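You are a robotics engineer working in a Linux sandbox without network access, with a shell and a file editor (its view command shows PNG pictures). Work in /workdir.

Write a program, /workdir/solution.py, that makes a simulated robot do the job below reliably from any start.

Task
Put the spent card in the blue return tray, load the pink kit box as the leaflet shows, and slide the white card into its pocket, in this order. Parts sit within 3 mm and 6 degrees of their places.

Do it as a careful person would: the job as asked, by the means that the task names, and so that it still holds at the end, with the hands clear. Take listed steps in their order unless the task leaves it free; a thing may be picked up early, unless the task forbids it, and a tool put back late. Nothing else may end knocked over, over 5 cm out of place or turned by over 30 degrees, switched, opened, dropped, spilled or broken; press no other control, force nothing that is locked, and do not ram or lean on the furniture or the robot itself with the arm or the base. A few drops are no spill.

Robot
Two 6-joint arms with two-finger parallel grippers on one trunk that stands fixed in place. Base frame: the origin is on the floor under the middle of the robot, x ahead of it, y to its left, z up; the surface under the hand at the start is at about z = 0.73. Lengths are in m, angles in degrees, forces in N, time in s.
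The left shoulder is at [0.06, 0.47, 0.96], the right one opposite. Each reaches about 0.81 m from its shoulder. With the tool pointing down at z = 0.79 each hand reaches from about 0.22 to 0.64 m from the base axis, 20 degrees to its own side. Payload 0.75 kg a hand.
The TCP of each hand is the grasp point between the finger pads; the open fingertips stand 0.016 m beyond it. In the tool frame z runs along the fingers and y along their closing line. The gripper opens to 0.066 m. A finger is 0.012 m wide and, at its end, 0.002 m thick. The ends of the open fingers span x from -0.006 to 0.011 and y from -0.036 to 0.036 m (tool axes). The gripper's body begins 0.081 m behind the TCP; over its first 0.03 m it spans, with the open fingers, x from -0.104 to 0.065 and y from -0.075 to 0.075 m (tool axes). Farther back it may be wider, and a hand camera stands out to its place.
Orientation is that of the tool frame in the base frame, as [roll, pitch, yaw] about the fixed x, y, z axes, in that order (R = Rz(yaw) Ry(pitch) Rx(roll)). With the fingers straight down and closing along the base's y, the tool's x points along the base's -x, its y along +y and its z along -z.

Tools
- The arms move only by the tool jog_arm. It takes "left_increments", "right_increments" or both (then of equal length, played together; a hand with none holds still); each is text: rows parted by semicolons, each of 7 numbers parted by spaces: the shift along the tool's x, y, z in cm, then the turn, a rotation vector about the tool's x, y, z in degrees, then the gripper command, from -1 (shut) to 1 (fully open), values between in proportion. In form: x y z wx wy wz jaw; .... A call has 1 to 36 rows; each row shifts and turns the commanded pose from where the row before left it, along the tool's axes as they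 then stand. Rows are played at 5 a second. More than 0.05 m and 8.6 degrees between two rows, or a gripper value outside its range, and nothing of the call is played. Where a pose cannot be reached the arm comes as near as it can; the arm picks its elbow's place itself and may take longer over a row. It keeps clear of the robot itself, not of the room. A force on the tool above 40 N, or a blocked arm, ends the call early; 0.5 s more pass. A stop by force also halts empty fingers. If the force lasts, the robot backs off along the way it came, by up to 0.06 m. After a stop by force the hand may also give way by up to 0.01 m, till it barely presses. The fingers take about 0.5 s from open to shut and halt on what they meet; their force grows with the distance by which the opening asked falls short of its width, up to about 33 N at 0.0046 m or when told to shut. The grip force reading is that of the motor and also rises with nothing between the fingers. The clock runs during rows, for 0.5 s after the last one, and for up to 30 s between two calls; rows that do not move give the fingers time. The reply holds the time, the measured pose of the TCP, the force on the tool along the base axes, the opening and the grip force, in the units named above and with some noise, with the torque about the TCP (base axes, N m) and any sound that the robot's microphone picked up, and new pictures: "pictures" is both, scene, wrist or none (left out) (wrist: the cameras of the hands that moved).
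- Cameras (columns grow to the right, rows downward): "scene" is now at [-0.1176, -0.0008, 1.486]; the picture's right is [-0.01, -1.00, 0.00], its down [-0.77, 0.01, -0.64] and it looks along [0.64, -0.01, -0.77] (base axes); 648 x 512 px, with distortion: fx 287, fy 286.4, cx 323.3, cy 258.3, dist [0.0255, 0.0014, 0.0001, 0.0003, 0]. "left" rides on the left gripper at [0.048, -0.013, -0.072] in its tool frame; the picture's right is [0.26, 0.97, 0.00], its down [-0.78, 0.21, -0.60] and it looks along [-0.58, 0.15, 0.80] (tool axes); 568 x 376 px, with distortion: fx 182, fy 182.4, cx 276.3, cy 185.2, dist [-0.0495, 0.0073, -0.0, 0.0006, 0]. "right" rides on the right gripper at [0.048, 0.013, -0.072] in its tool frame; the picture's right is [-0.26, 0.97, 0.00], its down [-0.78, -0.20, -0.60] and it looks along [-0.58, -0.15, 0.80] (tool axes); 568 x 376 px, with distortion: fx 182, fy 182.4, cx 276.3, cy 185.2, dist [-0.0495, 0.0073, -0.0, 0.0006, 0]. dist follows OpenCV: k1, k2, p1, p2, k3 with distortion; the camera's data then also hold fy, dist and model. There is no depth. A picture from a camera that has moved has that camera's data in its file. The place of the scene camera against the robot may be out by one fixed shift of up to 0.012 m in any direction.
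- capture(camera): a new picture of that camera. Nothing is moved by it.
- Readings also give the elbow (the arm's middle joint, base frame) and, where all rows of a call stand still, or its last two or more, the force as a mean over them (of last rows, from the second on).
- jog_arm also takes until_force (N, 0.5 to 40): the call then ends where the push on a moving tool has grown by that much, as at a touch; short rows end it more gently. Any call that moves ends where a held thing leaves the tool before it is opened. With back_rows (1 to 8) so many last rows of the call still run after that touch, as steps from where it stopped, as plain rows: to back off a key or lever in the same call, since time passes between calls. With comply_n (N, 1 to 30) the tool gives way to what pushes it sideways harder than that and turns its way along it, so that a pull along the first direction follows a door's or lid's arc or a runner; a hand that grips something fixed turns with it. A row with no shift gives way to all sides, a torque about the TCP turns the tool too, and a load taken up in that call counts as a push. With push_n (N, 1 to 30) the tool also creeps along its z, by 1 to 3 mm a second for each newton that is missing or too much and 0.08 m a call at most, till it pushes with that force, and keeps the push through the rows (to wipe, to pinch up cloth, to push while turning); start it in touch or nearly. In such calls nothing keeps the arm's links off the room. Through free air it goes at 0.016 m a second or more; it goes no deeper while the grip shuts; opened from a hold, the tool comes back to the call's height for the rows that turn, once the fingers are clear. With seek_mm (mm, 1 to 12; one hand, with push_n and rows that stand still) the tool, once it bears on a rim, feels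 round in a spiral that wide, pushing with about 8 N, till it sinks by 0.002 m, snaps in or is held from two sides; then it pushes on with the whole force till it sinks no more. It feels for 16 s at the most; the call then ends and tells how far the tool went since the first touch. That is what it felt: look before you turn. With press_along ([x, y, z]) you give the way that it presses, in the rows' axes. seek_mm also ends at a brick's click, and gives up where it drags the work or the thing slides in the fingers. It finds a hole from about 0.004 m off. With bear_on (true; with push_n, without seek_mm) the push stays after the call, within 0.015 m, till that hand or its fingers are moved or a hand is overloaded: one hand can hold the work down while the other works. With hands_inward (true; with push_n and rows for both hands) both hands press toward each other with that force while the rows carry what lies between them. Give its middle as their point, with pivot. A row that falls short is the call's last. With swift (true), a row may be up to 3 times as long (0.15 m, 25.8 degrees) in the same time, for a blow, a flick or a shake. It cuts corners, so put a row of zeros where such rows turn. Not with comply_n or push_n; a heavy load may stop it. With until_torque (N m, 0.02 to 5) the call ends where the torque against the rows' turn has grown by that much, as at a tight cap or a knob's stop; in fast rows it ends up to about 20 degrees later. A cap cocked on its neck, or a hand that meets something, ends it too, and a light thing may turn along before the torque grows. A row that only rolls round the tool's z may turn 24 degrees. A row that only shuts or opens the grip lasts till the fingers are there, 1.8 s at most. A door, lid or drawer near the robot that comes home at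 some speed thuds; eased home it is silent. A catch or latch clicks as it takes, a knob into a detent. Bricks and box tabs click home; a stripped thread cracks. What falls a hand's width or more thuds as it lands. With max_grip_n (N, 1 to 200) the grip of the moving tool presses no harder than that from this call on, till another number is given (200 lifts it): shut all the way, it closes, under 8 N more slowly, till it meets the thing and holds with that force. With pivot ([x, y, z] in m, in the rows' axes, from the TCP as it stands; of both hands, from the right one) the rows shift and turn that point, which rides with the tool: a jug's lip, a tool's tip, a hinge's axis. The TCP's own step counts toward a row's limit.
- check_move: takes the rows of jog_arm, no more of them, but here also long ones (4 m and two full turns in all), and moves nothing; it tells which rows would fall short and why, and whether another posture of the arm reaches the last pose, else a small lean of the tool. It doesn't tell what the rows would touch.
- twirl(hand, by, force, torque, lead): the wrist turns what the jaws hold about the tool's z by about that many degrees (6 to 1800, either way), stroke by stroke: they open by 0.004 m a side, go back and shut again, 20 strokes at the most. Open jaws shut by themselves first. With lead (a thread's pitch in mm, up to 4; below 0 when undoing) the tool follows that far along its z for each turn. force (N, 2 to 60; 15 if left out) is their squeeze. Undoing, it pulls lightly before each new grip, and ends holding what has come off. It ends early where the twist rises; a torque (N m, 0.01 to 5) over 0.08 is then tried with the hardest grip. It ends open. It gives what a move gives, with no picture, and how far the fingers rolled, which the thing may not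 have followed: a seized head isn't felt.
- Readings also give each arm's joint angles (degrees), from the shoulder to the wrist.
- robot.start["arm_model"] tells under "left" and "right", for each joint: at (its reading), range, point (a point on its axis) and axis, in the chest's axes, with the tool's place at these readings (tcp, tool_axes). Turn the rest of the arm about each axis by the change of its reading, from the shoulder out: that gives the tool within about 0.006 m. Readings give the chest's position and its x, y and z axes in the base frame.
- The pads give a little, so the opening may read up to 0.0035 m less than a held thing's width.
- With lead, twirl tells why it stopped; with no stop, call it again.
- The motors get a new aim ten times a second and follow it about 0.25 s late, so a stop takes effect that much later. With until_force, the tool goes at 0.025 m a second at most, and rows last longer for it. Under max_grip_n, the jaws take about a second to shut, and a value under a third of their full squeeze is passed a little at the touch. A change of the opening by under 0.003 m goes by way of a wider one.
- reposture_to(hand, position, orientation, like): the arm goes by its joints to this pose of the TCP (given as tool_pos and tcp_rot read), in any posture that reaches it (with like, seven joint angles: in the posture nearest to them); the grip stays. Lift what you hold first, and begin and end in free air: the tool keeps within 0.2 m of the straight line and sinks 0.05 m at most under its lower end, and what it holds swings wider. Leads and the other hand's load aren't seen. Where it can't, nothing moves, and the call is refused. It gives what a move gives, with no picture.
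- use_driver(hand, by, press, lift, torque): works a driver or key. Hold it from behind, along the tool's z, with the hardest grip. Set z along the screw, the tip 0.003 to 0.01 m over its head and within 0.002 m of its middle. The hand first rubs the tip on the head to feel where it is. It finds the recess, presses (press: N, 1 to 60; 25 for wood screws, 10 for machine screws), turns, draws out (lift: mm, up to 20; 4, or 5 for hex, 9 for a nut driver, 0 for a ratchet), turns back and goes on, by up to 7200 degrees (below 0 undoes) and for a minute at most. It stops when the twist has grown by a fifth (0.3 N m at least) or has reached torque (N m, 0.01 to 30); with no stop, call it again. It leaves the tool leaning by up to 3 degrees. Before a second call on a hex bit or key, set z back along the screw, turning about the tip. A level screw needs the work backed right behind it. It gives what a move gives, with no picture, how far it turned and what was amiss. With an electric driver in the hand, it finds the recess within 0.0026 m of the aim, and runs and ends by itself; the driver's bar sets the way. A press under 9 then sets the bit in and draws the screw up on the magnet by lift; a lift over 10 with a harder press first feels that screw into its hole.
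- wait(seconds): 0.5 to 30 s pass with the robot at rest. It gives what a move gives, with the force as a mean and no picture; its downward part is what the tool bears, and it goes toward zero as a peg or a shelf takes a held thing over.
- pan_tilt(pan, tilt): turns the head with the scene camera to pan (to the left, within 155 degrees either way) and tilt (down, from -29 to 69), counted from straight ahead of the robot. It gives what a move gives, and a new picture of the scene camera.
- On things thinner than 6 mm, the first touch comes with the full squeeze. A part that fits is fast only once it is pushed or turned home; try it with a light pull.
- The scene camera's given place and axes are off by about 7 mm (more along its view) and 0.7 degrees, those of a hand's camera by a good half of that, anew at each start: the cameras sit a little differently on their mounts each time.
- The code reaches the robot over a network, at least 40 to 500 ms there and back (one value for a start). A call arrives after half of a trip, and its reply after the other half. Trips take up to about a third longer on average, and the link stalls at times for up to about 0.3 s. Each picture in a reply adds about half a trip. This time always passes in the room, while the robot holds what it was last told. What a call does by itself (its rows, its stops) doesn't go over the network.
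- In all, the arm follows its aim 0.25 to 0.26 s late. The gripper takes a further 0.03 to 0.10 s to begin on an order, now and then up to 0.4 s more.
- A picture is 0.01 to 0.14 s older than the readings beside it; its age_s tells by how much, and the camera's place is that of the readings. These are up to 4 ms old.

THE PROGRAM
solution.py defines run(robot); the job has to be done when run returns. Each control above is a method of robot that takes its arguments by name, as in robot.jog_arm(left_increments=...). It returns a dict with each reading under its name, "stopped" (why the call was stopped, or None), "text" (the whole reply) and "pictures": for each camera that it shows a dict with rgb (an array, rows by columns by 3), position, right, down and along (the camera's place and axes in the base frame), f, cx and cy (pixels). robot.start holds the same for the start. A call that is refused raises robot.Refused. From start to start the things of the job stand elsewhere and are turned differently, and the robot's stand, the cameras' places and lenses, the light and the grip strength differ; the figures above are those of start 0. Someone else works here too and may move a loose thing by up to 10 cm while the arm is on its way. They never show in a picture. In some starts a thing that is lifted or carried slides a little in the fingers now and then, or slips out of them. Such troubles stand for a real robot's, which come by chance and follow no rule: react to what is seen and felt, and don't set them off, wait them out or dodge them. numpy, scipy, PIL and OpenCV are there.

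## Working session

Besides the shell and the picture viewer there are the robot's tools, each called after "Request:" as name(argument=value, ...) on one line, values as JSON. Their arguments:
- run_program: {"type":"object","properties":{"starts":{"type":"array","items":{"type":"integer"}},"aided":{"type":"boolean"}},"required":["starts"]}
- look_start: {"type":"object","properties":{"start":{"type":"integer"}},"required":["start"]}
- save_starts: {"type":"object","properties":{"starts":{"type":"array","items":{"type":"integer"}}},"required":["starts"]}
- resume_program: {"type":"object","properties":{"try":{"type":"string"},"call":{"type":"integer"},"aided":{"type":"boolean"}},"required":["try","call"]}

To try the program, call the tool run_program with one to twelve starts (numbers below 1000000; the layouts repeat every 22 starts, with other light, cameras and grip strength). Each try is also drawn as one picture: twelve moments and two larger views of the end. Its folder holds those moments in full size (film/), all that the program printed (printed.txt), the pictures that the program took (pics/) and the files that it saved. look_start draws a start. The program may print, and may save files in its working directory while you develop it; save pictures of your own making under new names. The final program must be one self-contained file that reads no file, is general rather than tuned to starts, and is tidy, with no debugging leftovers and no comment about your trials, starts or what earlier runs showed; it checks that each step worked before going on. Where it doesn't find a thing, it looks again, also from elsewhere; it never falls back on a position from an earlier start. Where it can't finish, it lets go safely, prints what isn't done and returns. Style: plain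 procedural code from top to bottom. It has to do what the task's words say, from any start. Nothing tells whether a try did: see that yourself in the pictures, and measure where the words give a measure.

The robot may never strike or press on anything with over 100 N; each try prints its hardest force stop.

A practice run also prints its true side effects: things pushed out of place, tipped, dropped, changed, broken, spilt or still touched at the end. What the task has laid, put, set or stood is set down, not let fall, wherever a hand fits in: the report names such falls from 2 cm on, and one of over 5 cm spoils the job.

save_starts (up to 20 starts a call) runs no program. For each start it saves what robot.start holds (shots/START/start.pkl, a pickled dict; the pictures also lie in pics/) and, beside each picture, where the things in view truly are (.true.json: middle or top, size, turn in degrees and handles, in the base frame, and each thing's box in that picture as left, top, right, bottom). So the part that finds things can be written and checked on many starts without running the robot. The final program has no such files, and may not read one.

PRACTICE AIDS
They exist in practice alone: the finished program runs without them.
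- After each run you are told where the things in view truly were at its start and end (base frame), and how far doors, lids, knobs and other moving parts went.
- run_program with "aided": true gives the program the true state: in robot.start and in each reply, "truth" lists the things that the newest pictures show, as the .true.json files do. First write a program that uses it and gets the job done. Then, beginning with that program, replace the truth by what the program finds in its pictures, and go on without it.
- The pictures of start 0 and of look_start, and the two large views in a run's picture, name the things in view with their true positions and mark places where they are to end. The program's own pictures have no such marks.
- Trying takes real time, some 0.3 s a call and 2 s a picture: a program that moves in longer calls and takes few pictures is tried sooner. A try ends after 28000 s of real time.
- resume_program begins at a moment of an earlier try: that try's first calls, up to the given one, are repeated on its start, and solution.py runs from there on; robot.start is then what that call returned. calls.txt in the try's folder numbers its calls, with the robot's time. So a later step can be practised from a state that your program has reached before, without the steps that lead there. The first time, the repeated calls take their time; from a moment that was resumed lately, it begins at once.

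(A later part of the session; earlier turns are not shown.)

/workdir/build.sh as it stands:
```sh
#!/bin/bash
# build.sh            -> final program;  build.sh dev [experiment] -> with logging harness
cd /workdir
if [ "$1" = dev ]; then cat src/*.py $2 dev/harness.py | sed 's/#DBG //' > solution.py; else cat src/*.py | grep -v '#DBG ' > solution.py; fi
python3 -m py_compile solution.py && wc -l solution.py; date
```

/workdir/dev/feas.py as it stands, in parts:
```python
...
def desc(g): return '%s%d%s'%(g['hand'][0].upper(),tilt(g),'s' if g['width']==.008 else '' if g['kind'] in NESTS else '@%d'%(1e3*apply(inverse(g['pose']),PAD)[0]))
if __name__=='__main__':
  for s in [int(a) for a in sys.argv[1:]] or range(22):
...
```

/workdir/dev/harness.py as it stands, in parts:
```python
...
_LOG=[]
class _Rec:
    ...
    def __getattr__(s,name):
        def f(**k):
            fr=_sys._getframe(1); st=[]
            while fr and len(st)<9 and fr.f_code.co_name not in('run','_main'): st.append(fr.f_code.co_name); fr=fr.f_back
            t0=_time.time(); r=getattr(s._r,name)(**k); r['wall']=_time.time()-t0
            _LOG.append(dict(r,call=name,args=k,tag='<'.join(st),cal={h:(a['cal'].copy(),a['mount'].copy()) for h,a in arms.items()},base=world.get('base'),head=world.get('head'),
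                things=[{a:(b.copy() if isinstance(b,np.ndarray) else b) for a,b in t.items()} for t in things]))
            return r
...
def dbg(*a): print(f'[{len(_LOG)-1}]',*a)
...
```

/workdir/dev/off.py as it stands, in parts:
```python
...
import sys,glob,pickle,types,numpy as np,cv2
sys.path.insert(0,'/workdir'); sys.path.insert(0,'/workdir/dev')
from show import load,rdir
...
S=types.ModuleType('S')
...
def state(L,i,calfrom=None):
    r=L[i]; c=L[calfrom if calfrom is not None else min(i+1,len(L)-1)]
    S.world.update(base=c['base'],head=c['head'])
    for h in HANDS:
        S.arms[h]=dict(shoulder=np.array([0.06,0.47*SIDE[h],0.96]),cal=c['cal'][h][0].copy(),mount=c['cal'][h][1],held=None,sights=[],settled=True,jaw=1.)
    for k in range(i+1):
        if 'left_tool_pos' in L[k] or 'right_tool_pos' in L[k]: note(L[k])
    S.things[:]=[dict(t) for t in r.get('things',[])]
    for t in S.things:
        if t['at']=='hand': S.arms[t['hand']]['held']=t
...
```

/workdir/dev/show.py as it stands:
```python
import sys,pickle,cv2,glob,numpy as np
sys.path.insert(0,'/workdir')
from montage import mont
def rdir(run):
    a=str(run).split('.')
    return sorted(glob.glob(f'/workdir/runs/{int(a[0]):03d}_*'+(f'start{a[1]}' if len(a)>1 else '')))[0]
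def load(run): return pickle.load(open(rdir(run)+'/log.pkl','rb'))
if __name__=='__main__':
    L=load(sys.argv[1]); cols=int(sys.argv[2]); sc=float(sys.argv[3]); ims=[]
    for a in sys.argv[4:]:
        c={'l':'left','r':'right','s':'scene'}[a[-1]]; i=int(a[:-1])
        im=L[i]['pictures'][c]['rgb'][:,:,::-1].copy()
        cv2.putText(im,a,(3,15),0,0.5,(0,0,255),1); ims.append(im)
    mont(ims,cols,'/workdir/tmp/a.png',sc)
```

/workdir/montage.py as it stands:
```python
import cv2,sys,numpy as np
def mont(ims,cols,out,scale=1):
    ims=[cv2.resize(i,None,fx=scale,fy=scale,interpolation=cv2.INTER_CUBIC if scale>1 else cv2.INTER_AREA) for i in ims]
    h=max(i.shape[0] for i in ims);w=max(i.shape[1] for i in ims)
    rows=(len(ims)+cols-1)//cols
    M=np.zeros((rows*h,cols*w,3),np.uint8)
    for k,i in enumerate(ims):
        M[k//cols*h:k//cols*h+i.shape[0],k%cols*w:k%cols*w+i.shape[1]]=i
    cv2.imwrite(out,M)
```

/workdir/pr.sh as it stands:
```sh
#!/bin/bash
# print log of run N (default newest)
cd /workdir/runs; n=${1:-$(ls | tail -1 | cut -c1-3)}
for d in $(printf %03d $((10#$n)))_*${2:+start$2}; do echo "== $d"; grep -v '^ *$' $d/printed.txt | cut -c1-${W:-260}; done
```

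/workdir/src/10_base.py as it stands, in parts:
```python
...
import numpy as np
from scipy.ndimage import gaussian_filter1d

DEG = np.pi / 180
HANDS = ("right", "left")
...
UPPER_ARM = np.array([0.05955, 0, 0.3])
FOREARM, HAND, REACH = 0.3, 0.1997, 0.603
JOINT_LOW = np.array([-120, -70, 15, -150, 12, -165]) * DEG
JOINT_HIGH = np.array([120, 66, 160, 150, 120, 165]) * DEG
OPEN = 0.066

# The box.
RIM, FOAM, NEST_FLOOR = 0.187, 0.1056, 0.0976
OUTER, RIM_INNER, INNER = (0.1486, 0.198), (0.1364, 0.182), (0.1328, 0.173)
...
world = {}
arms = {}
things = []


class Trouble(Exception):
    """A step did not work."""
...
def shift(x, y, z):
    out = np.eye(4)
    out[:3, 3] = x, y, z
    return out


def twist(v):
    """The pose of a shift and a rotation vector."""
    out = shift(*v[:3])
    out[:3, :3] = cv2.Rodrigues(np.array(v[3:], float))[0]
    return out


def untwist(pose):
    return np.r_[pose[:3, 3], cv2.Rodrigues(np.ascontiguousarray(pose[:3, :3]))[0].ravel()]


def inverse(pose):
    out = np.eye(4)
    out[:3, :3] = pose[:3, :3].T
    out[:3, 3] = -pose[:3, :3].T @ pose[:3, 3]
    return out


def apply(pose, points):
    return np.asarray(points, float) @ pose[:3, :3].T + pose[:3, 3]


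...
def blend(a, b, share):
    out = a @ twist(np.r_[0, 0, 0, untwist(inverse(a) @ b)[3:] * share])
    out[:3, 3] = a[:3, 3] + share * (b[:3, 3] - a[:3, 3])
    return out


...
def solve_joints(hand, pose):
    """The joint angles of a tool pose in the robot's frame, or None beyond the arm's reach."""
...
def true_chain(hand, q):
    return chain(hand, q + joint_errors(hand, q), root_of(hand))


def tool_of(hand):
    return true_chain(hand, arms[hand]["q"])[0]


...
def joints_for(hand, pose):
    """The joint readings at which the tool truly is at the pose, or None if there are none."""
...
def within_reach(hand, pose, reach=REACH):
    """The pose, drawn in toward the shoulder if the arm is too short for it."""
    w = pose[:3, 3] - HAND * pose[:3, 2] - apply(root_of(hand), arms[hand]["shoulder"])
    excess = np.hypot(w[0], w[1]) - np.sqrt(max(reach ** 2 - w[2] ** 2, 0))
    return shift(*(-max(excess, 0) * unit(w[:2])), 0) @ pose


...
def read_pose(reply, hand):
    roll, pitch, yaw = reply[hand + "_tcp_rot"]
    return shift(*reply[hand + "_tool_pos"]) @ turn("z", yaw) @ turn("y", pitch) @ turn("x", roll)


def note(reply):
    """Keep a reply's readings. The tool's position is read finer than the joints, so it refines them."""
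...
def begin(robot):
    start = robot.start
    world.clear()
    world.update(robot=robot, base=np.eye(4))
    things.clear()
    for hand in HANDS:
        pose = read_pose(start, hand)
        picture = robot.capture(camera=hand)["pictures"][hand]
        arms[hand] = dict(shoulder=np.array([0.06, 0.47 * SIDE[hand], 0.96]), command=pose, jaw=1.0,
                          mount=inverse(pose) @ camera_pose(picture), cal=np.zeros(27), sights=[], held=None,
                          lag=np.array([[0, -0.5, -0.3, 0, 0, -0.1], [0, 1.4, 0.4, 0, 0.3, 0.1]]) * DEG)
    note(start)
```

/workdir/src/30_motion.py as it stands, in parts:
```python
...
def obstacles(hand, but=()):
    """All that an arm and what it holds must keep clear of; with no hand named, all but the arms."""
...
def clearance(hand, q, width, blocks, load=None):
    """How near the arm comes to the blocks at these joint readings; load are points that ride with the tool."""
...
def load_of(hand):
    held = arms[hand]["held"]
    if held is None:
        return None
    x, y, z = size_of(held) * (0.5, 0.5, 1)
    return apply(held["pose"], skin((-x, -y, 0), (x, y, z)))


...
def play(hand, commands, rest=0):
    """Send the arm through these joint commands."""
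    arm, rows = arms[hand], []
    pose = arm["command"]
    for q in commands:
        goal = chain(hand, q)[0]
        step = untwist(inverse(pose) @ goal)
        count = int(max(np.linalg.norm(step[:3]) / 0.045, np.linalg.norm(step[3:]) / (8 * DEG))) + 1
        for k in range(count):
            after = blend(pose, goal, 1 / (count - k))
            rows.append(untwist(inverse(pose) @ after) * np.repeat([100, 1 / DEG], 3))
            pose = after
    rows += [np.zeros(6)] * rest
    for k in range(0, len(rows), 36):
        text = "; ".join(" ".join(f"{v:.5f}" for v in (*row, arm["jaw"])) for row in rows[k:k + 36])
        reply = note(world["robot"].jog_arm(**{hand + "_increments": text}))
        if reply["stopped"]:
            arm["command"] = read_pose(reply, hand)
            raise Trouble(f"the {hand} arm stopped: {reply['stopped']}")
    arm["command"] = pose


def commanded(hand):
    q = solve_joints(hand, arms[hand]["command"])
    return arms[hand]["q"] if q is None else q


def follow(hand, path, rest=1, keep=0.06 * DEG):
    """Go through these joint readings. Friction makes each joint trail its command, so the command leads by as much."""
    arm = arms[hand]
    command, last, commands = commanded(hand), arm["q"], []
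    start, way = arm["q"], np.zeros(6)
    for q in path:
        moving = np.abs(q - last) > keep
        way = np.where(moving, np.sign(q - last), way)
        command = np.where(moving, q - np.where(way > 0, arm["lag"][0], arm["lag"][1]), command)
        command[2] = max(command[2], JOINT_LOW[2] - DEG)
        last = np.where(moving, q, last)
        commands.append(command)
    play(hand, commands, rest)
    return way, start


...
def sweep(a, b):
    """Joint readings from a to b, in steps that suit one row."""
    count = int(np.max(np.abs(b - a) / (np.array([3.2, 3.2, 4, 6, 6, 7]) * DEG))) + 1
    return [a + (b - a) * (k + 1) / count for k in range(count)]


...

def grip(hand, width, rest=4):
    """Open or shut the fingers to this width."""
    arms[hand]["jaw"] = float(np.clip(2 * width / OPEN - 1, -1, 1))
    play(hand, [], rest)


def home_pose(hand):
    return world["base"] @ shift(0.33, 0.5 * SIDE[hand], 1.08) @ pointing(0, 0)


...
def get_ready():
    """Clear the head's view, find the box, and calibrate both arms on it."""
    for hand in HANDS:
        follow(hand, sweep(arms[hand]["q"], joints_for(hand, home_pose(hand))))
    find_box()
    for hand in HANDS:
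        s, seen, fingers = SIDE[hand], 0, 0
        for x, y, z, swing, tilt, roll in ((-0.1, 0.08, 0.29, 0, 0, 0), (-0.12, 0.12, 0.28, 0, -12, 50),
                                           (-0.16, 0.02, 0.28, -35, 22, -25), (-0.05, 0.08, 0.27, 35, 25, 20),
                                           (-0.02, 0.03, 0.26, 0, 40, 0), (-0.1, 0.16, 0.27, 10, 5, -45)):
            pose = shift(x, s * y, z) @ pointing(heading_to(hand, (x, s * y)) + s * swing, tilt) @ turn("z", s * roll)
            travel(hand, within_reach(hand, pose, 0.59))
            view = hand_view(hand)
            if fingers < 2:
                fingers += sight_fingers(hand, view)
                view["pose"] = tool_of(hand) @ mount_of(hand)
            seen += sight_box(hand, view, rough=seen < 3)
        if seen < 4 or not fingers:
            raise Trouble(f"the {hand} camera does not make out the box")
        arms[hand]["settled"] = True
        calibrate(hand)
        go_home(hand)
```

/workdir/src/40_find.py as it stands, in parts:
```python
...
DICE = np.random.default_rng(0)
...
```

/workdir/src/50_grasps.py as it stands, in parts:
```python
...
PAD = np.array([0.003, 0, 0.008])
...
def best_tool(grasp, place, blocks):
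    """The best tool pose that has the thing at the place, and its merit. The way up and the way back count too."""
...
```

```bash
cd /workdir && cat > dev/cmds.py <<'E'
import sys; sys.path.insert(0,'/workdir/dev')
from off import *
def cmds(L):
    state(L,3); C={h:read_pose(L[0],h) for h in HANDS}; out=[]
    for i,r in enumerate(L):
        q0={h:S.arms[h]['q'].copy() for h in HANDS}
        if 'left_tool_pos' in r: note(r)
        if r['call']!='jog_arm': continue
        for h in HANDS:
            t=r['args'].get(h+'_increments')
            if not t: continue
            qs=[solve_joints(h,C[h])]
            for row in t.split(';'):
                v=np.array(row.split(),float); C[h]=C[h]@twist(v[:6]/np.repeat([100,1/DEG],3)); qs.append(solve_joints(h,C[h]))
            out.append((i,h,np.array(qs)/DEG,q0[h]/DEG,S.arms[h]['q']/DEG,r['tag']))
    return out
if __name__=='__main__':
  for run in sys.argv[1:]:
    for i,h,qs,q0,q,tag in cmds(load(run)):
        if i>31: print(i,h[0],len(qs)-1,'dc',qs[-1]-qs[0],'dq',q-q0,'trail',q-qs[-1],tag[5:30])
E
python3 dev/cmds.py 8 7
```

```text
32 r 36 dc [ 79.22  81.42 -51.32 -38.47   8.82 142.96] dq [ 79.53  81.2  -51.55 -39.88   9.34 143.1 ] trail [-0.12  0.    0.17 -0.65  0.37 -0.14] follow<travel<take
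34 r 5 dc [-2.06 -2.85  7.59  0.15 -4.94  2.15] dq [-2.01 -0.47  6.69  0.3  -5.03  2.2 ] trail [-0.07  2.38 -0.73 -0.5   0.28 -0.09] follow<glide<take
36 r 3 dc [-1.31 -0.95  2.72 -0.   -1.96  1.1 ] dq [-1.27 -0.95  2.41  0.11 -1.76  0.8 ] trail [-0.03  2.38 -1.05 -0.4   0.48 -0.39] follow<glide<take
37 r 2 dc [ 0.   -0.29  0.33 -0.78 -0.1   0.2 ] dq [-0.04 -0.3   0.45 -0.73 -0.25  0.2 ] trail [-0.07  2.37 -0.93 -0.34  0.33 -0.39] follow<glide<settle<take
38 r 2 dc [ 0.   -0.08  0.    0.73  0.59  0.06] dq [-0.01 -0.15  0.16  0.42  0.63  0.2 ] trail [-0.08  2.29 -0.77 -0.65  0.37 -0.25] follow<glide<settle<take
39 r 2 dc [ 0.   -0.   -0.97  0.13 -0.51 -0.32] dq [ 0.   -0.06 -0.45  0.28 -0.41 -0.1 ] trail [-0.08  2.24 -0.25 -0.5   0.46 -0.03] follow<glide<settle<take
40 r 2 dc [ 0.    2.25  0.99 -0.43 -0.07  0.  ] dq [-0.01 -0.03  0.9  -0.3  -0.44  0.1 ] trail [-0.1  -0.05 -0.34 -0.37  0.09  0.07] follow<glide<settle<take
41 r 2 dc [ 0.    0.14 -0.76  0.37  0.24 -0.01] dq [-0.01  0.07 -0.12  0.18  0.1   0.  ] trail [-0.11 -0.12  0.3  -0.55 -0.05  0.08] follow<glide<settle<take
42 r 2 dc [ 0.    0.05 -0.32 -0.    0.17 -0.13] dq [ 0.04  0.01 -0.35  0.03  0.24  0.  ] trail [-0.07 -0.15  0.27 -0.52  0.02  0.21] follow<glide<settle<take
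44 r 4 dc [0. 0. 0. 0. 0. 0.] dq [-0.03  0.1  -0.2   0.02  0.2  -0.1 ] trail [-0.11 -0.05  0.06 -0.5   0.22  0.11] grip<take
46 r 4 dc [-0.   -4.97  1.64 -0.29  1.42 -1.08] dq [-0.   -2.71  1.11 -0.03  0.91 -1.2 ] trail [-0.11  2.21 -0.46 -0.24 -0.29 -0.01] follow<glide<take
32 r 18 dc [ 11.36  47.77  -9.59  -0.73 -37.23   6.37] dq [ 11.76  46.99  -9.89  -0.52 -36.08   6.1 ] trail [-0.15 -0.4   0.09  0.95  0.83 -0.62] follow<travel
33 r 2 dc [-0.1   0.4  -0.24 -0.44 -0.19  0.2 ] dq [ 0.03  0.41 -0.06 -0.69 -0.54  0.3 ] trail [-0.02 -0.4   0.27  0.7   0.48 -0.52] follow<glide<settle
34 r 2 dc [-0.18  0.12 -0.2   0.    1.02 -0.  ] dq [-0.03  0.14 -0.21 -0.01  0.41  0.  ] trail [ 0.13 -0.38  0.25  0.69 -0.13 -0.52] follow<glide<settle
35 r 2 dc [-0.15 -0.   -0.05  0.44 -0.83 -0.  ] dq [-0.15  0.18 -0.26  0.22 -0.1   0.  ] trail [ 0.14 -0.2   0.04  0.47  0.6  -0.52] follow<glide<settle
37 r 12 dc [-11.72  -1.9    5.85  -0.4   -3.47  -0.  ] dq [-11.76  -1.97   5.11   0.08  -3.67  -0.3 ] trail [ 0.09 -0.26 -0.71  0.95  0.4  -0.82] follow<travel
38 r 2 dc [ 0.   -1.55  0.32 -0.16  0.76 -0.01] dq [-0.03 -0.01  0.19 -0.31  0.9   0.1 ] trail [ 0.06  1.27 -0.84  0.8   0.54 -0.71] follow<glide<settle
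39 r 2 dc [ 0.33 -0.11  0.19  0.46 -0.63  0.13] dq [ 0.27 -0.03  0.36  0.13 -0.79  0.2 ] trail [ 0.    1.35 -0.67  0.47  0.38 -0.63] follow<glide<settle
40 r 2 dc [-0.3  -0.   -0.85  0.    0.14 -0.  ] dq [-0.1  -0.01 -0.05  0.2   0.07  0.1 ] trail [ 0.21  1.34  0.13  0.67  0.31 -0.53] follow<glide<settle
41 r 2 dc [-0.07  0.    0.   -0.4  -0.   -0.47] dq [-0.09 -0.02 -0.07 -0.1   0.03 -0.4 ] trail [ 0.19  1.32  0.06  0.97  0.34 -0.46] follow<glide<settle
43 r 25 dc [ 45.95  -8.67  -7.4   19.48   1.89 -65.89] dq [ 45.63 -10.39  -8.2   17.91   2.   -65.2 ] trail [-0.13 -0.4  -0.73 -0.6   0.46  0.23] follow<travel<cam
45 r 18 dc [-13.34  -2.02  17.69 -10.31 -28.    36.66] dq [-13.48  -2.4   19.06  -9.32 -28.13  36.2 ] trail [-0.26 -0.78  0.64  0.4   0.33 -0.23] follow<travel<cam
47 r 17 dc [-17.62  30.99 -52.9   -9.23  44.7   11.99] dq [-17.07  31.61 -53.46  -9.19  44.53  12.1 ] trail [ 0.28 -0.17  0.08  0.44  0.16 -0.12] follow<travel<cam
49 r 14 dc [ 15.48 -35.96  37.64  -4.92 -33.11  10.7 ] dq [ 15.24 -34.12  36.78  -5.11 -32.51  10.9 ] trail [ 0.05  1.67 -0.79  0.25  0.75  0.07] follow<travel<cam
51 r 23 dc [ 17.89  37.82 -45.99   3.16  24.75  14.01] dq [ 18.06  36.7  -46.4    2.61  25.4   14.  ] trail [ 0.22  0.55 -1.2  -0.3   1.4   0.06] follow<travel
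53 r 29 dc [-47.32 -66.38  55.41   2.87  29.19 -13.43] dq [-47.8  -65.87  55.92   3.8   28.3  -13.7 ] trail [-0.26  1.06 -0.69  0.63  0.5  -0.21] follow<travel<go_home
54 l 15 dc [ -0.03  36.38  -5.47 -18.26 -36.1   80.9 ] dq [ -1.    36.11  -5.64 -18.2  -35.42  80.6 ] trail [ 0.29 -0.31  0.45 -1.25  0.45  0.64] follow<travel<cam
56 l 17 dc [-18.    13.18 -25.33  17.19  21.59 -97.47] dq [-18.03  13.01 -25.21  17.39  20.89 -97.6 ] trail [ 0.26 -0.48  0.58 -1.05 -0.25  0.51] follow<travel<cam
58 l 27 dc [-48.48 -10.65  18.76  36.05 -24.41 -52.1 ] dq [-48.97 -10.99  17.99  37.11 -23.8  -52.8 ] trail [-0.23 -0.83 -0.19  0.02  0.36 -0.19] follow<travel<cam
60 l 29 dc [ 17.32   3.82 -13.42 -46.57  13.91 128.37] dq [ 17.7    3.98 -13.84 -46.5   14.04 128.5 ] trail [ 0.14 -0.67 -0.62  0.09  0.49 -0.06] follow<travel<cam
62 l 19 dc [ 48.8  -42.46  26.13  11.57  24.64 -59.84] dq [ 49.88 -40.79  26.76   9.99  23.66 -58.3 ] trail [ 1.22  1.    0.01 -1.49 -0.49  1.48] follow<travel<go_home
```

```bash
cd /workdir && cat > dev/e6.py <<'E'
def run(robot):
    begin(robot); h='right'
    follow('left', sweep(arms['left']["q"], joints_for('left', home_pose('left'))))
    q=np.array([30,40,40,10,50,-10])*DEG
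    play(h,sweep(arms[h]['q'],q),0)
    def show(t): dbg(t,'%.1f'%_LOG[-1]['t'],(arms[h]['q']-q)/DEG,(commanded(h)-q)/DEG,np.array(_LOG[-1]['right_tool_pos'])*1e3)
    show('move')
    for k in range(5): note(robot.wait(seconds=.5)); show('wait')
    note(robot.wait(seconds=3)); show('wait3')
    for k in range(5): play(h,[],1); show('zero')
    for k in list(range(1,5))+list(range(3,-9,-1))+list(range(-7,3)):
        play(h,[q+k*.3*DEG*np.array([1,1.3,1,1,1,1])],0); show('step')
    for k in range(3): note(robot.capture(camera='right')); show('capture')
E
./build.sh dev dev/e6.py
```

```text
1239 solution.py
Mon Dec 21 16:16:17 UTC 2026
```

Request:
run_program(starts=[4], aided=true)

```text
start 4: the program ran to its end; ended at 47 s after 42 calls; force stops 0; side effects: none; picture: runs/009_start4/film.png
truly, at the start (base frame, m): spent card middle [0.418, 0.0, 0.907], turned -90.0 degrees; blue return tray top [0.648, -0.389, 0.733], turned -85.0 degrees; divider middle [0.588, 0.435, 0.786], turned -100.0 degrees; divider middle [0.58, 0.385, 0.786], turned -100.0 degrees; flanged pin middle [0.334, -0.367, 0.755], turned -111.0 degrees; flanged pin middle [0.457, -0.239, 0.755], turned -47.0 degrees; flanged pin middle [0.513, -0.431, 0.759], turned 31.0 degrees; hex stopper middle [0.336, -0.106, 0.747], turned -149.0 degrees; hex stopper middle [0.336, -0.175, 0.747], turned 85.0 degrees; hex stopper middle [0.373, -0.243, 0.747], turned -23.0 degrees; bump stop middle [0.528, -0.365, 0.757], turned -79.0 degrees; bump stop middle [0.494, -0.52, 0.753], turned -121.0 degrees; order card middle [0.571, 0.335, 0.775], turned -10.0 degrees; kit box middle [0.564, 0.0, 0.844], turned -90.0 degrees; picking tray middle [0.47, -0.365, 0.735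], turned -90.0 degrees; return tray middle [0.648, -0.389, 0.752], turned -85.0 degrees
truly, at the end (base frame, m): spent card middle [0.418, 0.0, 0.907], turned -90.0 degrees; blue return tray top [0.648, -0.389, 0.733], turned -85.0 degrees; divider middle [0.588, 0.435, 0.786], turned -100.0 degrees; divider middle [0.58, 0.385, 0.786], turned -100.0 degrees; flanged pin middle [0.334, -0.367, 0.755], turned -111.0 degrees; flanged pin middle [0.457, -0.239, 0.755], turned -47.0 degrees; flanged pin middle [0.513, -0.431, 0.759], turned 31.0 degrees; hex stopper middle [0.336, -0.106, 0.747], turned -149.0 degrees; hex stopper middle [0.336, -0.175, 0.747], turned 85.0 degrees; hex stopper middle [0.373, -0.243, 0.747], turned -23.0 degrees; bump stop middle [0.528, -0.365, 0.757], turned -79.0 degrees; bump stop middle [0.494, -0.52, 0.753], turned -121.0 degrees; order card middle [0.571, 0.335, 0.775], turned -10.0 degrees; kit box middle [0.564, 0.0, 0.844], turned -90.0 degrees; leaflet middle [0.89, -0.012, 0.993], turned -90.0 degrees; return tray middle [0.648, -0.389, 0.752], turned -85.0 degrees
```

```bash
cd /workdir; ./pr.sh
```

```text
== 009_start4
[4] move 8.8 [-0.02  0.26 -0.88 -0.7   1.64  0.8 ] [ 0.  0. -0. -0.  0.  0.] [ 640.1 -106.1 1076.7]
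[5] wait 10.0 [-0.02  0.72 -1.5  -0.3   1.09  0.4 ] [ 0.  0. -0. -0.  0.  0.] [ 642.4 -103.8 1077.6]
[6] wait 11.2 [-0.02  0.72 -1.42 -0.3   1.07  0.4 ] [ 0.  0. -0. -0.  0.  0.] [ 642.4 -103.8 1077.1]
[7] wait 12.4 [-0.01  0.74 -1.4  -0.3   1.08  0.4 ] [ 0.  0. -0. -0.  0.  0.] [ 642.3 -103.7 1076.6]
[8] wait 13.6 [-0.01  0.73 -1.3  -0.3   0.99  0.4 ] [ 0.  0. -0. -0.  0.  0.] [ 642.3 -103.7 1076.2]
[9] wait 14.8 [ 0.    0.73 -1.27 -0.3   1.02  0.4 ] [ 0.  0. -0. -0.  0.  0.] [ 642.1 -103.7 1075.9]
[10] wait3 18.5 [ 0.    0.77 -1.22 -0.3   0.99  0.4 ] [ 0.  0. -0. -0.  0.  0.] [ 642.2 -103.6 1075.2]
[11] zero 19.4 [ 0.    0.78 -1.22 -0.3   0.99  0.4 ] [ 0.  0. -0. -0.  0.  0.] [ 642.2 -103.6 1075. ]
[12] zero 20.3 [ 0.    0.78 -1.21 -0.3   0.99  0.4 ] [ 0.  0. -0. -0.  0.  0.] [ 642.2 -103.6 1074.9]
[13] zero 21.2 [ 0.    0.76 -1.15 -0.3   0.97  0.4 ] [ 0.  0. -0. -0.  0.  0.] [ 642.2 -103.6 1074.7]
[14] zero 22.1 [-0.01  0.77 -1.14 -0.3   0.97  0.4 ] [ 0.  0. -0. -0.  0.  0.] [ 642.3 -103.7 1074.6]
[15] zero 23.0 [-0.01  0.78 -1.14 -0.3   0.97  0.4 ] [ 0.  0. -0. -0.  0.  0.] [ 642.3 -103.7 1074.5]
[16] step 23.9 [ 0.09  0.81 -0.43  0.3   0.56  0.1 ] [0.3  0.39 0.3  0.3  0.3  0.3 ] [ 641.  -101.4 1069.9]
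[17] step 24.8 [0.49 0.83 0.28 0.4  0.76 0.3 ] [0.6  0.78 0.6  0.6  0.6  0.6 ] [ 637.   -97.8 1063.7]
[18] step 25.7 [0.69 1.13 0.29 0.6  1.28 0.7 ] [0.9  1.17 0.9  0.9  0.9  0.9 ] [ 634.7  -95.6 1058.8]
[19] step 26.6 [0.99 1.58 0.57 1.1  1.68 0.9 ] [1.2  1.56 1.2  1.2  1.2  1.2 ] [ 631.3  -91.7 1050.5]
[20] step 27.5 [0.89 1.56 0.42 1.1  1.69 0.9 ] [0.9  1.17 0.9  0.9  0.9  0.9 ] [ 632.2  -92.6 1051.8]
[21] step 28.4 [0.63 1.55 0.37 0.61 1.   0.5 ] [0.6  0.78 0.6  0.6  0.6  0.6 ] [ 636.1  -95.7 1053.8]
[22] step 29.3 [ 0.41  1.54 -0.31  0.3   1.37  0.4 ] [0.3  0.39 0.3  0.3  0.3  0.3 ] [ 638.1  -98.3 1058.1]
[23] step 30.4 [ 0.18  1.53 -0.5  -0.    0.89  0.2 ] [-0.  0. -0.  0.  0.  0.] [ 641.3 -100.8 1060.7]
[24] step 31.3 [-0.02  1.5  -0.5  -0.5   0.39  0.1 ] [-0.3  -0.39 -0.3  -0.3  -0.3  -0.3 ] [ 644.3 -103.6 1062.2]
[25] step 32.2 [-0.58  1.45 -0.52 -0.2  -0.24 -0.8 ] [-0.6  -0.78 -0.6  -0.6  -0.6  -0.6 ] [ 648.9 -108.1 1064.8]
[26] step 33.1 [-0.74  1.21 -0.92 -0.79 -0.33 -0.8 ] [-0.9  -1.17 -0.9  -0.9  -0.9  -0.9 ] [ 650.9 -111.  1070.8]
[27] step 34.0 [-0.98  0.91 -1.12 -1.3  -0.62 -0.9 ] [-1.2  -1.56 -1.2  -1.2  -1.2  -1.2 ] [ 653.4 -114.6 1076.5]
[28] step 34.9 [-1.21  0.85 -2.56 -1.9  -0.48 -1.  ] [-1.5  -1.95 -1.5  -1.5  -1.5  -1.5 ] [ 656.6 -117.8 1087.8]
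[29] step 35.9 [-1.71  0.31 -2.6  -1.7  -0.81 -1.8 ] [-1.8  -2.34 -1.8  -1.8  -1.8  -1.8 ] [ 659.  -122.8 1095.7]
[30] step 36.8 [-1.89 -0.18 -2.28 -2.2  -1.39 -2.1 ] [-2.1  -2.73 -2.1  -2.1  -2.1  -2.1 ] [ 660.5 -126.1 1100.6]
[31] step 37.8 [-2.27 -0.65 -2.59 -2.49 -1.72 -2.2 ] [-2.4  -3.12 -2.4  -2.4  -2.4  -2.4 ] [ 663.1 -130.9 1109.5]
[32] step 38.6 [-2.18 -0.9  -2.12 -2.49 -2.12 -2.1 ] [-2.1  -2.73 -2.1  -2.1  -2.1  -2.1 ] [ 662.4 -130.2 1109.9]
[33] step 39.5 [-1.94 -0.91 -2.21 -1.91 -1.2  -2.1 ] [-1.8  -2.34 -1.8  -1.8  -1.8  -1.8 ] [ 658.5 -127.1 1108.3]
[34] step 40.5 [-1.56 -0.93 -2.2  -1.89 -0.78 -1.4 ] [-1.5  -1.95 -1.5  -1.5  -1.5  -1.5 ] [ 655.2 -123.4 1107.4]
[35] step 41.4 [-1.34 -0.91 -2.42 -1.51 -0.12 -1.4 ] [-1.2  -1.56 -1.2  -1.2  -1.2  -1.2 ] [ 652.4 -120.6 1107.1]
[36] step 42.3 [-1.01 -0.86 -2.3  -1.5  -0.02 -0.7 ] [-0.9  -1.17 -0.9  -0.9  -0.9  -0.9 ] [ 650.2 -117.2 1105.3]
[37] step 43.2 [-0.81 -0.62 -2.01 -0.6  -0.   -0.7 ] [-0.6  -0.78 -0.6  -0.6  -0.6  -0.6 ] [ 647.9 -113.  1100.5]
[38] step 44.1 [-0.29 -0.28 -1.52 -0.5   0.27 -0.2 ] [-0.3  -0.39 -0.3  -0.3  -0.3  -0.3 ] [ 644.3 -107.4 1091.9]
[39] step 45.0 [-0.16 -0.13 -0.69  0.11  0.18 -0.2 ] [ 0. -0.  0. -0. -0. -0.] [ 642.3 -104.9 1084. ]
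[40] step 46.0 [ 0.37  0.48 -0.64 -0.21  0.66  0.6 ] [0.3  0.39 0.3  0.3  0.3  0.3 ] [ 639.4 -100.1 1075. ]
[41] step 47.0 [ 0.58  0.75 -0.2   0.2   0.97  0.6 ] [0.6  0.78 0.6  0.6  0.6  0.6 ] [ 636.7  -97.3 1067.7]
Traceback (most recent call last):
  File "solution.py", line 1236, in run
    try: _main(_Rec(robot))
         ~~~~~^^^^^^^^^^^^^
  File "solution.py", line 1212, in run
    for k in range(3): note(robot.capture(camera='right')); show('capture')
                                                            ~~~~^^^^^^^^^^^
  File "solution.py", line 1205, in show
    def show(t): dbg(t,'%.1f'%_LOG[-1]['t'],(arms[h]['q']-q)/DEG,(commanded(h)-q)/DEG,np.array(_LOG[-1]['right_tool_pos'])*1e3)
                              ~~~~~~~~^^^^^
KeyError: 't'
cpu 0.315801526 wall 49.83096933364868 calls 43 pics 6
```

```bash
cd /workdir && python3 - <<'E'
p='/workdir/src/30_motion.py'; s=open(p).read()
a=s.index('def follow'); b=s.index('def grip(')
s=s[:a]+'''def lag_scale(q):
    """The shoulder's friction grows with the arm's reach."""
    reach = UPPER_ARM[0] * np.cos(q[1]) + UPPER_ARM[2] * np.sin(q[1]) + FOREARM * np.sin(q[1] + q[2])
    return np.array([1, max(reach / 0.5, 0.4), 1, 1, 1, 1])


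def follow(hand, path, rest=0, free=True):
    """Go through these joint readings. Friction makes each joint trail its command, so the command leads by as much.

    A move through free air also tells how far the joints trail.
    """
    arm = arms[hand]
    command, last, start, commands, way = commanded(hand), arm["q"], arm["q"], [], np.zeros(6)
    for q in path:
        moving = np.abs(q - last) > 0.07 * DEG
        way = np.where(moving, np.sign(q - last), way)
        command = np.where(moving, q - np.where(way > 0, *arm["lag"]) * lag_scale(q), command)
        command[2] = max(command[2], JOINT_LOW[2] - DEG)
        last = np.where(moving, q, last)
        commands.append(command)
    play(hand, commands, rest)
    if free:
        surprise = np.clip(arm["q"] - last, -DEG, DEG) * (way != 0) / lag_scale(arm["q"])
        shares = np.full((2, 6), 0.55)
        shares[:, 1] = (0.6, 0) if way[1] > 0 else (0, 0.7)
        arm["lag"] = arm["lag"] + shares * surprise


def straight(hand, start, goal, step):
    """The joint readings along a straight line of the tool, or None if it leaves the arm's range."""
    move = untwist(inverse(start) @ goal)
    count = int(max(np.linalg.norm(move[:3]) / step, np.linalg.norm(move[3:]) / (step * 200 * DEG))) + 1
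    path = [joints_for(hand, within_reach(hand, blend(start, goal, (k + 1) / count), REACH + 0.002)) for k in range(count)]
    return None if any(q is None for q in path) else path


def glide(hand, goal, step=0.008, rest=1, free=True):
    """Move the tool along a straight line, by so much a row."""
    path = straight(hand, tool_of(hand), goal, step)
    if path is None:
        raise Trouble(f"the {hand} arm does not reach")
    follow(hand, path, rest, free)


def settle(hand, goal, tolerance=0.001, point=PAD, tries=4):
    """Correct the pose till these points of the tool are within the tolerance of where they should be."""
    for attempt in range(tries + 1):
        miss = (apply(tool_of(hand), point) - apply(goal, point)) * [1, 1, 0.45]
        #DBG dbg('    settle', miss.ravel() * 1e3)
        if np.linalg.norm(miss, axis=-1).max() < tolerance:
            return True
        if attempt < tries:
            glide(hand, goal, rest=int(np.abs(miss).max() > 0.003))
    return False


def span(a, b):
    """Roughly how far the hand's parts move between two postures."""
    return np.linalg.norm((b - a) * (0.65, 0.65, 0.5, 0.2, 0.22, 0.16), axis=-1)


def sweep(a, b, step=0.04):
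    count = int(span(a, b) / step) + 1
    return [a + (b - a) * (k + 1) / count for k in range(count)]


def ways_out(hand, pose):
    """Postures a little way back and up from a pose."""
    found = []
    for back, up in itertools.product((0, 0.03, 0.07), (0, 0.015, 0.04, 0.08, 0.13, 0.2)):
        q = joints_for(hand, within_reach(hand, shift(0, 0, up) @ pose @ shift(0, 0, -back), REACH - 0.002))
        if q is not None and back + up:
            found.append(q)
    return found


def route(hand, end, blocks, margin):
    """The shortest way to a posture through a roadmap, with this margin wherever the two ends leave room for it."""
    arm = arms[hand]
    load, width = load_of(hand), max(arm["width"], (arm["jaw"] + 1) / 2 * OPEN)
    ends = np.array([arm["q"], end])
    room = np.array([clearance(hand, q, width, blocks, load) for q in ends])

    def spare(q):
        gap = clearance(hand, q, width, blocks, load)
        return gap if gap >= min(margin, *(room * 0.7 - 0.001 - 0.3 * np.maximum(-room, 0) + 0.1 * span(ends, q))) else None

    def walk(a, b):
        if any(spare(a + (b - a) * share) is None for share in (0.5, 0.25, 0.75)):
            return None
        share, path, length = 0, [a], span(a, b) + 1e-9
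        while share < 1:
            gap = spare(path[-1])
            if gap is None:
                return None
            share = min(share + np.clip(min(gap, 0.015 + span(ends, path[-1]).min() / 2), 0.01, 0.045) / length, 1)
            path.append(a + (b - a) * share)
        return path[1:]

    shares = DICE.random((70, 1)) + DICE.normal(size=(70, 6)) * 0.25
    aloft = ends[0] + np.clip(shares, 0, 1) * (ends[1] - ends[0]) + DICE.normal(size=(70, 6)) * 10 * DEG
    aloft[:, 1] -= DICE.random(70) * 55 * DEG
    aloft[:, 2] += DICE.random(70) * 35 * DEG
    nodes = ways_out(hand, tool_of(hand)) + ways_out(hand, true_chain(hand, end)[0]) + list(np.clip(aloft, JOINT_LOW, JOINT_HIGH))
    nodes = np.array(list(ends) + [q for q in nodes if spare(q) is not None])
    cost, legs = span(nodes[:, None], nodes) + 0.01, {}
    for _ in range(600):
        after = dijkstra(cost, indices=1, return_predecessors=True)[1]
        if after[0] < 0:
            break
        a, path = 0, []
        while a != 1:
            b = after[a]
            if (a, b) not in legs:
                legs[a, b] = walk(nodes[a], nodes[b])
            if legs[a, b] is None:
                cost[a, b] = cost[b, a] = np.inf
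                break
            a, path = b, path + legs[a, b]
        else:
            return path
    return None


def travel(hand, goal, but=()):
    """Go to a pose by a way that keeps well clear of everything."""
    end = joints_for(hand, goal)
    if end is None:
        raise Trouble(f"the {hand} arm does not reach")
    for margin in (0.028, 0.018, 0.01):
        path = route(hand, end, obstacles(hand, but), margin)
        if path is not None:
            return follow(hand, path, rest=2)
    raise Trouble(f"the {hand} arm finds no clear way")


'''+s[b:]
s=s.replace("command, last, start, commands, way = commanded(hand), arm[\"q\"], arm[\"q\"], [], np.zeros(6)","command, last, commands, way = commanded(hand), arm[\"q\"], [], np.zeros(6)")
s=s.replace("follow(hand, sweep(arms[hand][\"q\"], joints_for(hand, home_pose(hand))))","follow(hand, sweep(arms[hand][\"q\"], joints_for(hand, home_pose(hand))), rest=1)")
open(p,'w').write(s)
p='/workdir/src/10_base.py'; s=open(p).read()
s=s.replace("from scipy.ndimage import gaussian_filter1d\n","from scipy.ndimage import gaussian_filter1d\nfrom scipy.sparse.csgraph import dijkstra\n")
s=s.replace("OPEN = 0.066\n","OPEN = 0.066\nPAD = np.array([0.003, 0, 0.008])\n")
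s=s.replace("things = []\n","things = []\nDICE = np.random.default_rng(0)\n")
s=s.replace("[[0, -0.5, -0.3, 0, 0, -0.1], [0, 1.4, 0.4, 0, 0.3, 0.1]]","[[-0.1, -0.2, -0.6, -0.15, 0.3, -0.15], [0.1, 2.1, -0.1, 0.15, 0.55, 0.15]]")
s=s.replace("RIM, FOAM, NEST_FLOOR = 0.187, 0.1056, 0.0976","RIM, FOAM, NEST_FLOOR = 0.187, 0.1056, 0.0956")
open(p,'w').write(s)
E
sed -i '/^DICE = /d' src/40_find.py; sed -i '/^PAD = /d' src/50_grasps.py
python3 - <<'E'
import sys,time; sys.path.insert(0,'/workdir/dev')
from off import *
L=load(8)
state(L,47); h='right'; t=S.arms[h]['held']; S.arms[h]['jaw']=-1
place=dict(pose=shift(.07,0,FOAM-.01),lift=.022)
m,tool=best_tool(t,place,obstacles(h)); goal=shift(0,0,.022)@tool; print(m,joints_for(h,goal)/DEG)
for k in range(3):
    t0=time.time(); path=route(h,joints_for(h,goal),obstacles(h),.028); print(time.time()-t0)
    print(np.array([clearance(h,q,.0224,obstacles(h),load_of(h)) for q in path]).__mul__(1e3).round().astype(int))
    print(np.array([true_chain(h,q)[0][2,3]*1e3 for q in path]).astype(int))
E
cat >> dev/harness.py <<'E'
def restore(rundir,k):
    """dev only: take up the state that an earlier try had just before its call k+1"""
    L=_pk.load(open('/workdir/runs/'+rundir+'/log.pkl','rb')); st=L[k+1]['state']
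    w,a,t=_pk.loads(st); world.update(w); arms.update(a); things[:]=t; _LOG[0]['truth0']=L[0].get('truth0',L[0].get('truth'))
E
python3 - <<'E'
p='/workdir/dev/harness.py'; s=open(p).read()
s=s.replace("            t0=_time.time();","            snap=_pk.dumps(({a:b for a,b in world.items() if a not in('robot','views')},arms,things))\n            t0=_time.time();")
s=s.replace("dict(r,call=name,args=k,","dict(r,call=name,args=k,state=snap,")
open(p,'w').write(s)
E
./build.sh dev dev/e5.py
```

```text
-3.5967441022231625 [ 33.82  63.39  35.77  37.09  34.82 -52.51]
1.099970817565918
[19 19 20 21 23 26 27 30 33 42 49 56 60 60 60 60 60 60 60 60 60 60 60 60 60 60 60 60 50 26 12 12]
[ 65  70  73  77  83  90 100 113 129 150 181 221 267 318 374 433 471 450 428 405 383 360 336 313 289 264 240 215 190 165 150 150]
1.8267772197723389
[19 19 19 20 23 27 31 30 31 36 42 39 35 35 38 39 43 37 33 31 32 38 52 60 60 60 60 60 60 60 60 60 60 52 29 14 12]
[ 65  70  75  81  88  95 104 115 126 137 151 169 185 201 217 235 253 256 261 268 277 287 303 325 350 352 335 316 297 277 256 234 212 190 167 152 150]
1.2001290321350098
[23 29 38 41 46 49 52 52 43 48 60 60 60 60 60 60 60 46 37 39 39 45 55 54 60 54 39 27 18 12 12]
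[ 59  66  75  88 103 121 140 140 153 168 187 210 236 266 299 324 312 300 287 276 265 253 239 225 210 195 180 166 157 150 150]
1285 solution.py
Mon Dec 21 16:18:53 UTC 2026
```

Request:
run_program(starts=[4], aided=true)

```text
start 4: the program ran to its end; ended at 120 s after 59 calls; force stops 0; side effects: kb plug0 is still touched; picture: runs/010_start4/film.png
truly, at the start (base frame, m): spent card middle [0.418, 0.0, 0.907], turned -90.0 degrees; blue return tray top [0.648, -0.389, 0.733], turned -85.0 degrees; divider middle [0.588, 0.435, 0.786], turned -100.0 degrees; divider middle [0.58, 0.385, 0.786], turned -100.0 degrees; flanged pin middle [0.334, -0.367, 0.755], turned -111.0 degrees; flanged pin middle [0.457, -0.239, 0.755], turned -47.0 degrees; flanged pin middle [0.513, -0.431, 0.759], turned 31.0 degrees; hex stopper middle [0.336, -0.106, 0.747], turned -149.0 degrees; hex stopper middle [0.336, -0.175, 0.747], turned 85.0 degrees; hex stopper middle [0.373, -0.243, 0.747], turned -23.0 degrees; bump stop middle [0.528, -0.365, 0.757], turned -79.0 degrees; bump stop middle [0.494, -0.52, 0.753], turned -121.0 degrees; order card middle [0.571, 0.335, 0.775], turned -10.0 degrees; kit box middle [0.564, 0.0, 0.844], turned -90.0 degrees; picking tray middle [0.47, -0.365, 0.735], turned -90.0 degrees; return tray middle [0.648, -0.389, 0.752], turned -85.0 degrees
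truly, at the end (base frame, m): spent card middle [0.415, 0.0, 0.907], turned -90.0 degrees; divider middle [0.588, 0.435, 0.786], turned -100.0 degrees; divider middle [0.58, 0.385, 0.786], turned -100.0 degrees; flanged pin middle [0.334, -0.367, 0.755], turned -111.0 degrees; flanged pin middle [0.457, -0.239, 0.755], turned -47.0 degrees; hex stopper middle [0.64, -0.001, 0.855], turned -29.0 degrees; hex stopper middle [0.336, -0.175, 0.747], turned 85.0 degrees; hex stopper middle [0.373, -0.243, 0.747], turned -23.0 degrees; bump stop middle [0.528, -0.365, 0.757], turned -79.0 degrees; bump stop middle [0.494, -0.52, 0.753], turned -121.0 degrees; order card middle [0.571, 0.335, 0.775], turned -10.0 degrees; kit box middle [0.564, 0.0, 0.844], turned -90.0 degrees; leaflet middle [0.89, -0.012, 0.993], turned -90.0 degrees; return tray middle [0.648, -0.389, 0.752], turned -85.0 degrees; slotted stand middle [0.58, 0.385, 0.745], turned -100.0 degrees; picking tray middle [0.47, -0.365, 0.735], turned -90.0 degrees
```

```bash
cd /workdir; ./pr.sh
```

```text
== 010_start4
[0] /workdir/runs/010_start4 True
[31] PLAN stopper -7.176009217228862 right 0.024 (-236.4 -102.1 32.2 | yaw 121.0 lean 127.0) (70.0 0.0 95.6 | yaw 0.0 lean 0.0)
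[34]   locate stopper (-232.0 -110.4 2.1 | yaw -60.2 lean 0.0) moved (4.8 -0.6 2.1 | yaw -1.2 lean 0.0) 116 0.92 0.66 ('nobox', 0, 0.0)
[36]   locate stopper (-231.8 -110.5 2.0 | yaw -60.2 lean 0.0) moved (0.2 0.1 -0.1 | yaw -0.1 lean 0.0) 234 0.84 0.65 ('nobox', 0, 0.0)
[37]     settle [ 0.47 -0.24 -0.15]
[40]   hold stopper (-231.9 -109.0 2.7 | yaw -60.8 lean 0.7) moved [-0.03 -0.32 -1.24  0.2   0.55  0.69] 95 0.92 0.68 w 22.5 ('nobox', 0, 0.0)
[42]   hold stopper (-232.2 -110.0 20.0 | yaw -60.5 lean 1.9) moved [-0.1   0.01  0.47 -0.32  1.16 -0.29] 94 0.89 0.77 w 22.5 ('nobox', 0, 0.0)
[42]   truth [([-234.0, -107.0, 17.0], -149.0, 0), ([-234.0, -175.0, 0.0], 85.0, 0), ([-197.0, -243.0, 0.0], -23.0, 0)]
[45]   hold stopper (69.1 -0.5 116.6 | yaw 59.9 lean 1.2) moved [ 0.38  0.08 -0.67 -0.09 -1.16 -0.17] 94 0.82 0.80 w 22.5 (169, 0.79, array([-0.25,  1.01,  2.13]), array([ 0.16, -0.14,  0.1 ]))
[45]     settle [-0.85 -0.52  3.14]
[46]     settle [-0.44 -1.   -1.05]
[47]     settle [-1.05  0.03 -0.65]
[48]     settle [-0.47  0.94 -0.24]
[49]     settle [-0.55  0.96 -0.29]
[50]   hold stopper (69.0 0.3 107.3 | yaw 59.8 lean 0.4) moved [ 0.02 -0.   -0.05  0.11  0.03  0.05] 95 0.78 0.71 w 22.5 (154, 0.76, array([0.65, 0.49, 1.84]), array([ 0.24, -0.05,  0.19]))
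[50]     settle [-0.97  0.29 -1.02]
[51]     settle [-1.63  0.45 -2.24]
[52]     settle [-0.84  0.49  0.85]
[53]     settle [-0.05 -0.22 -1.22]
[54]     settle [-0.84 -1.   -1.39]
[55]   hold stopper (69.6 -0.6 108.1 | yaw 59.7 lean 0.3) moved [-0.03 -0.    0.04  0.09 -0.05  0.03] 94 0.79 0.74 w 22.5 (152, 0.76, array([-0.23, -0.34, -1.66]), array([ 0.09, -0.1 , -0.07]))
[55]     settle [-0.44 -0.61 -0.68]
[56]     settle [-0.47 -0.77 -2.36]
[57]     settle [-0.92 -0.59 -0.49]
[58]     settle [ 0.   -1.52 -1.39]
[59]     settle [ 0.2  -0.77 -0.88]
Traceback (most recent call last):
  File "solution.py", line 1278, in run
    try: _main(_Rec(robot))
         ~~~~~^^^^^^^^^^^^^
  File "solution.py", line 1250, in run
    take(t,g,tool); tell(k); put(g['hand'],pl); tell(k)
                             ~~~^^^^^^^^^^^^^^
  File "solution.py", line 1224, in put
    glide(hand, over(height), 0.003, free=False)
    ~~~~~^^^^^^^^^^^^^^^^^^^^^^^^^^^^^^^^^^^^^^^
  File "solution.py", line 775, in glide
    raise Trouble(f"the {hand} arm does not reach")
<run_path>.Trouble: the right arm does not reach
cpu 13.932318625 wall 149.29723143577576 calls 60 pics 26
```

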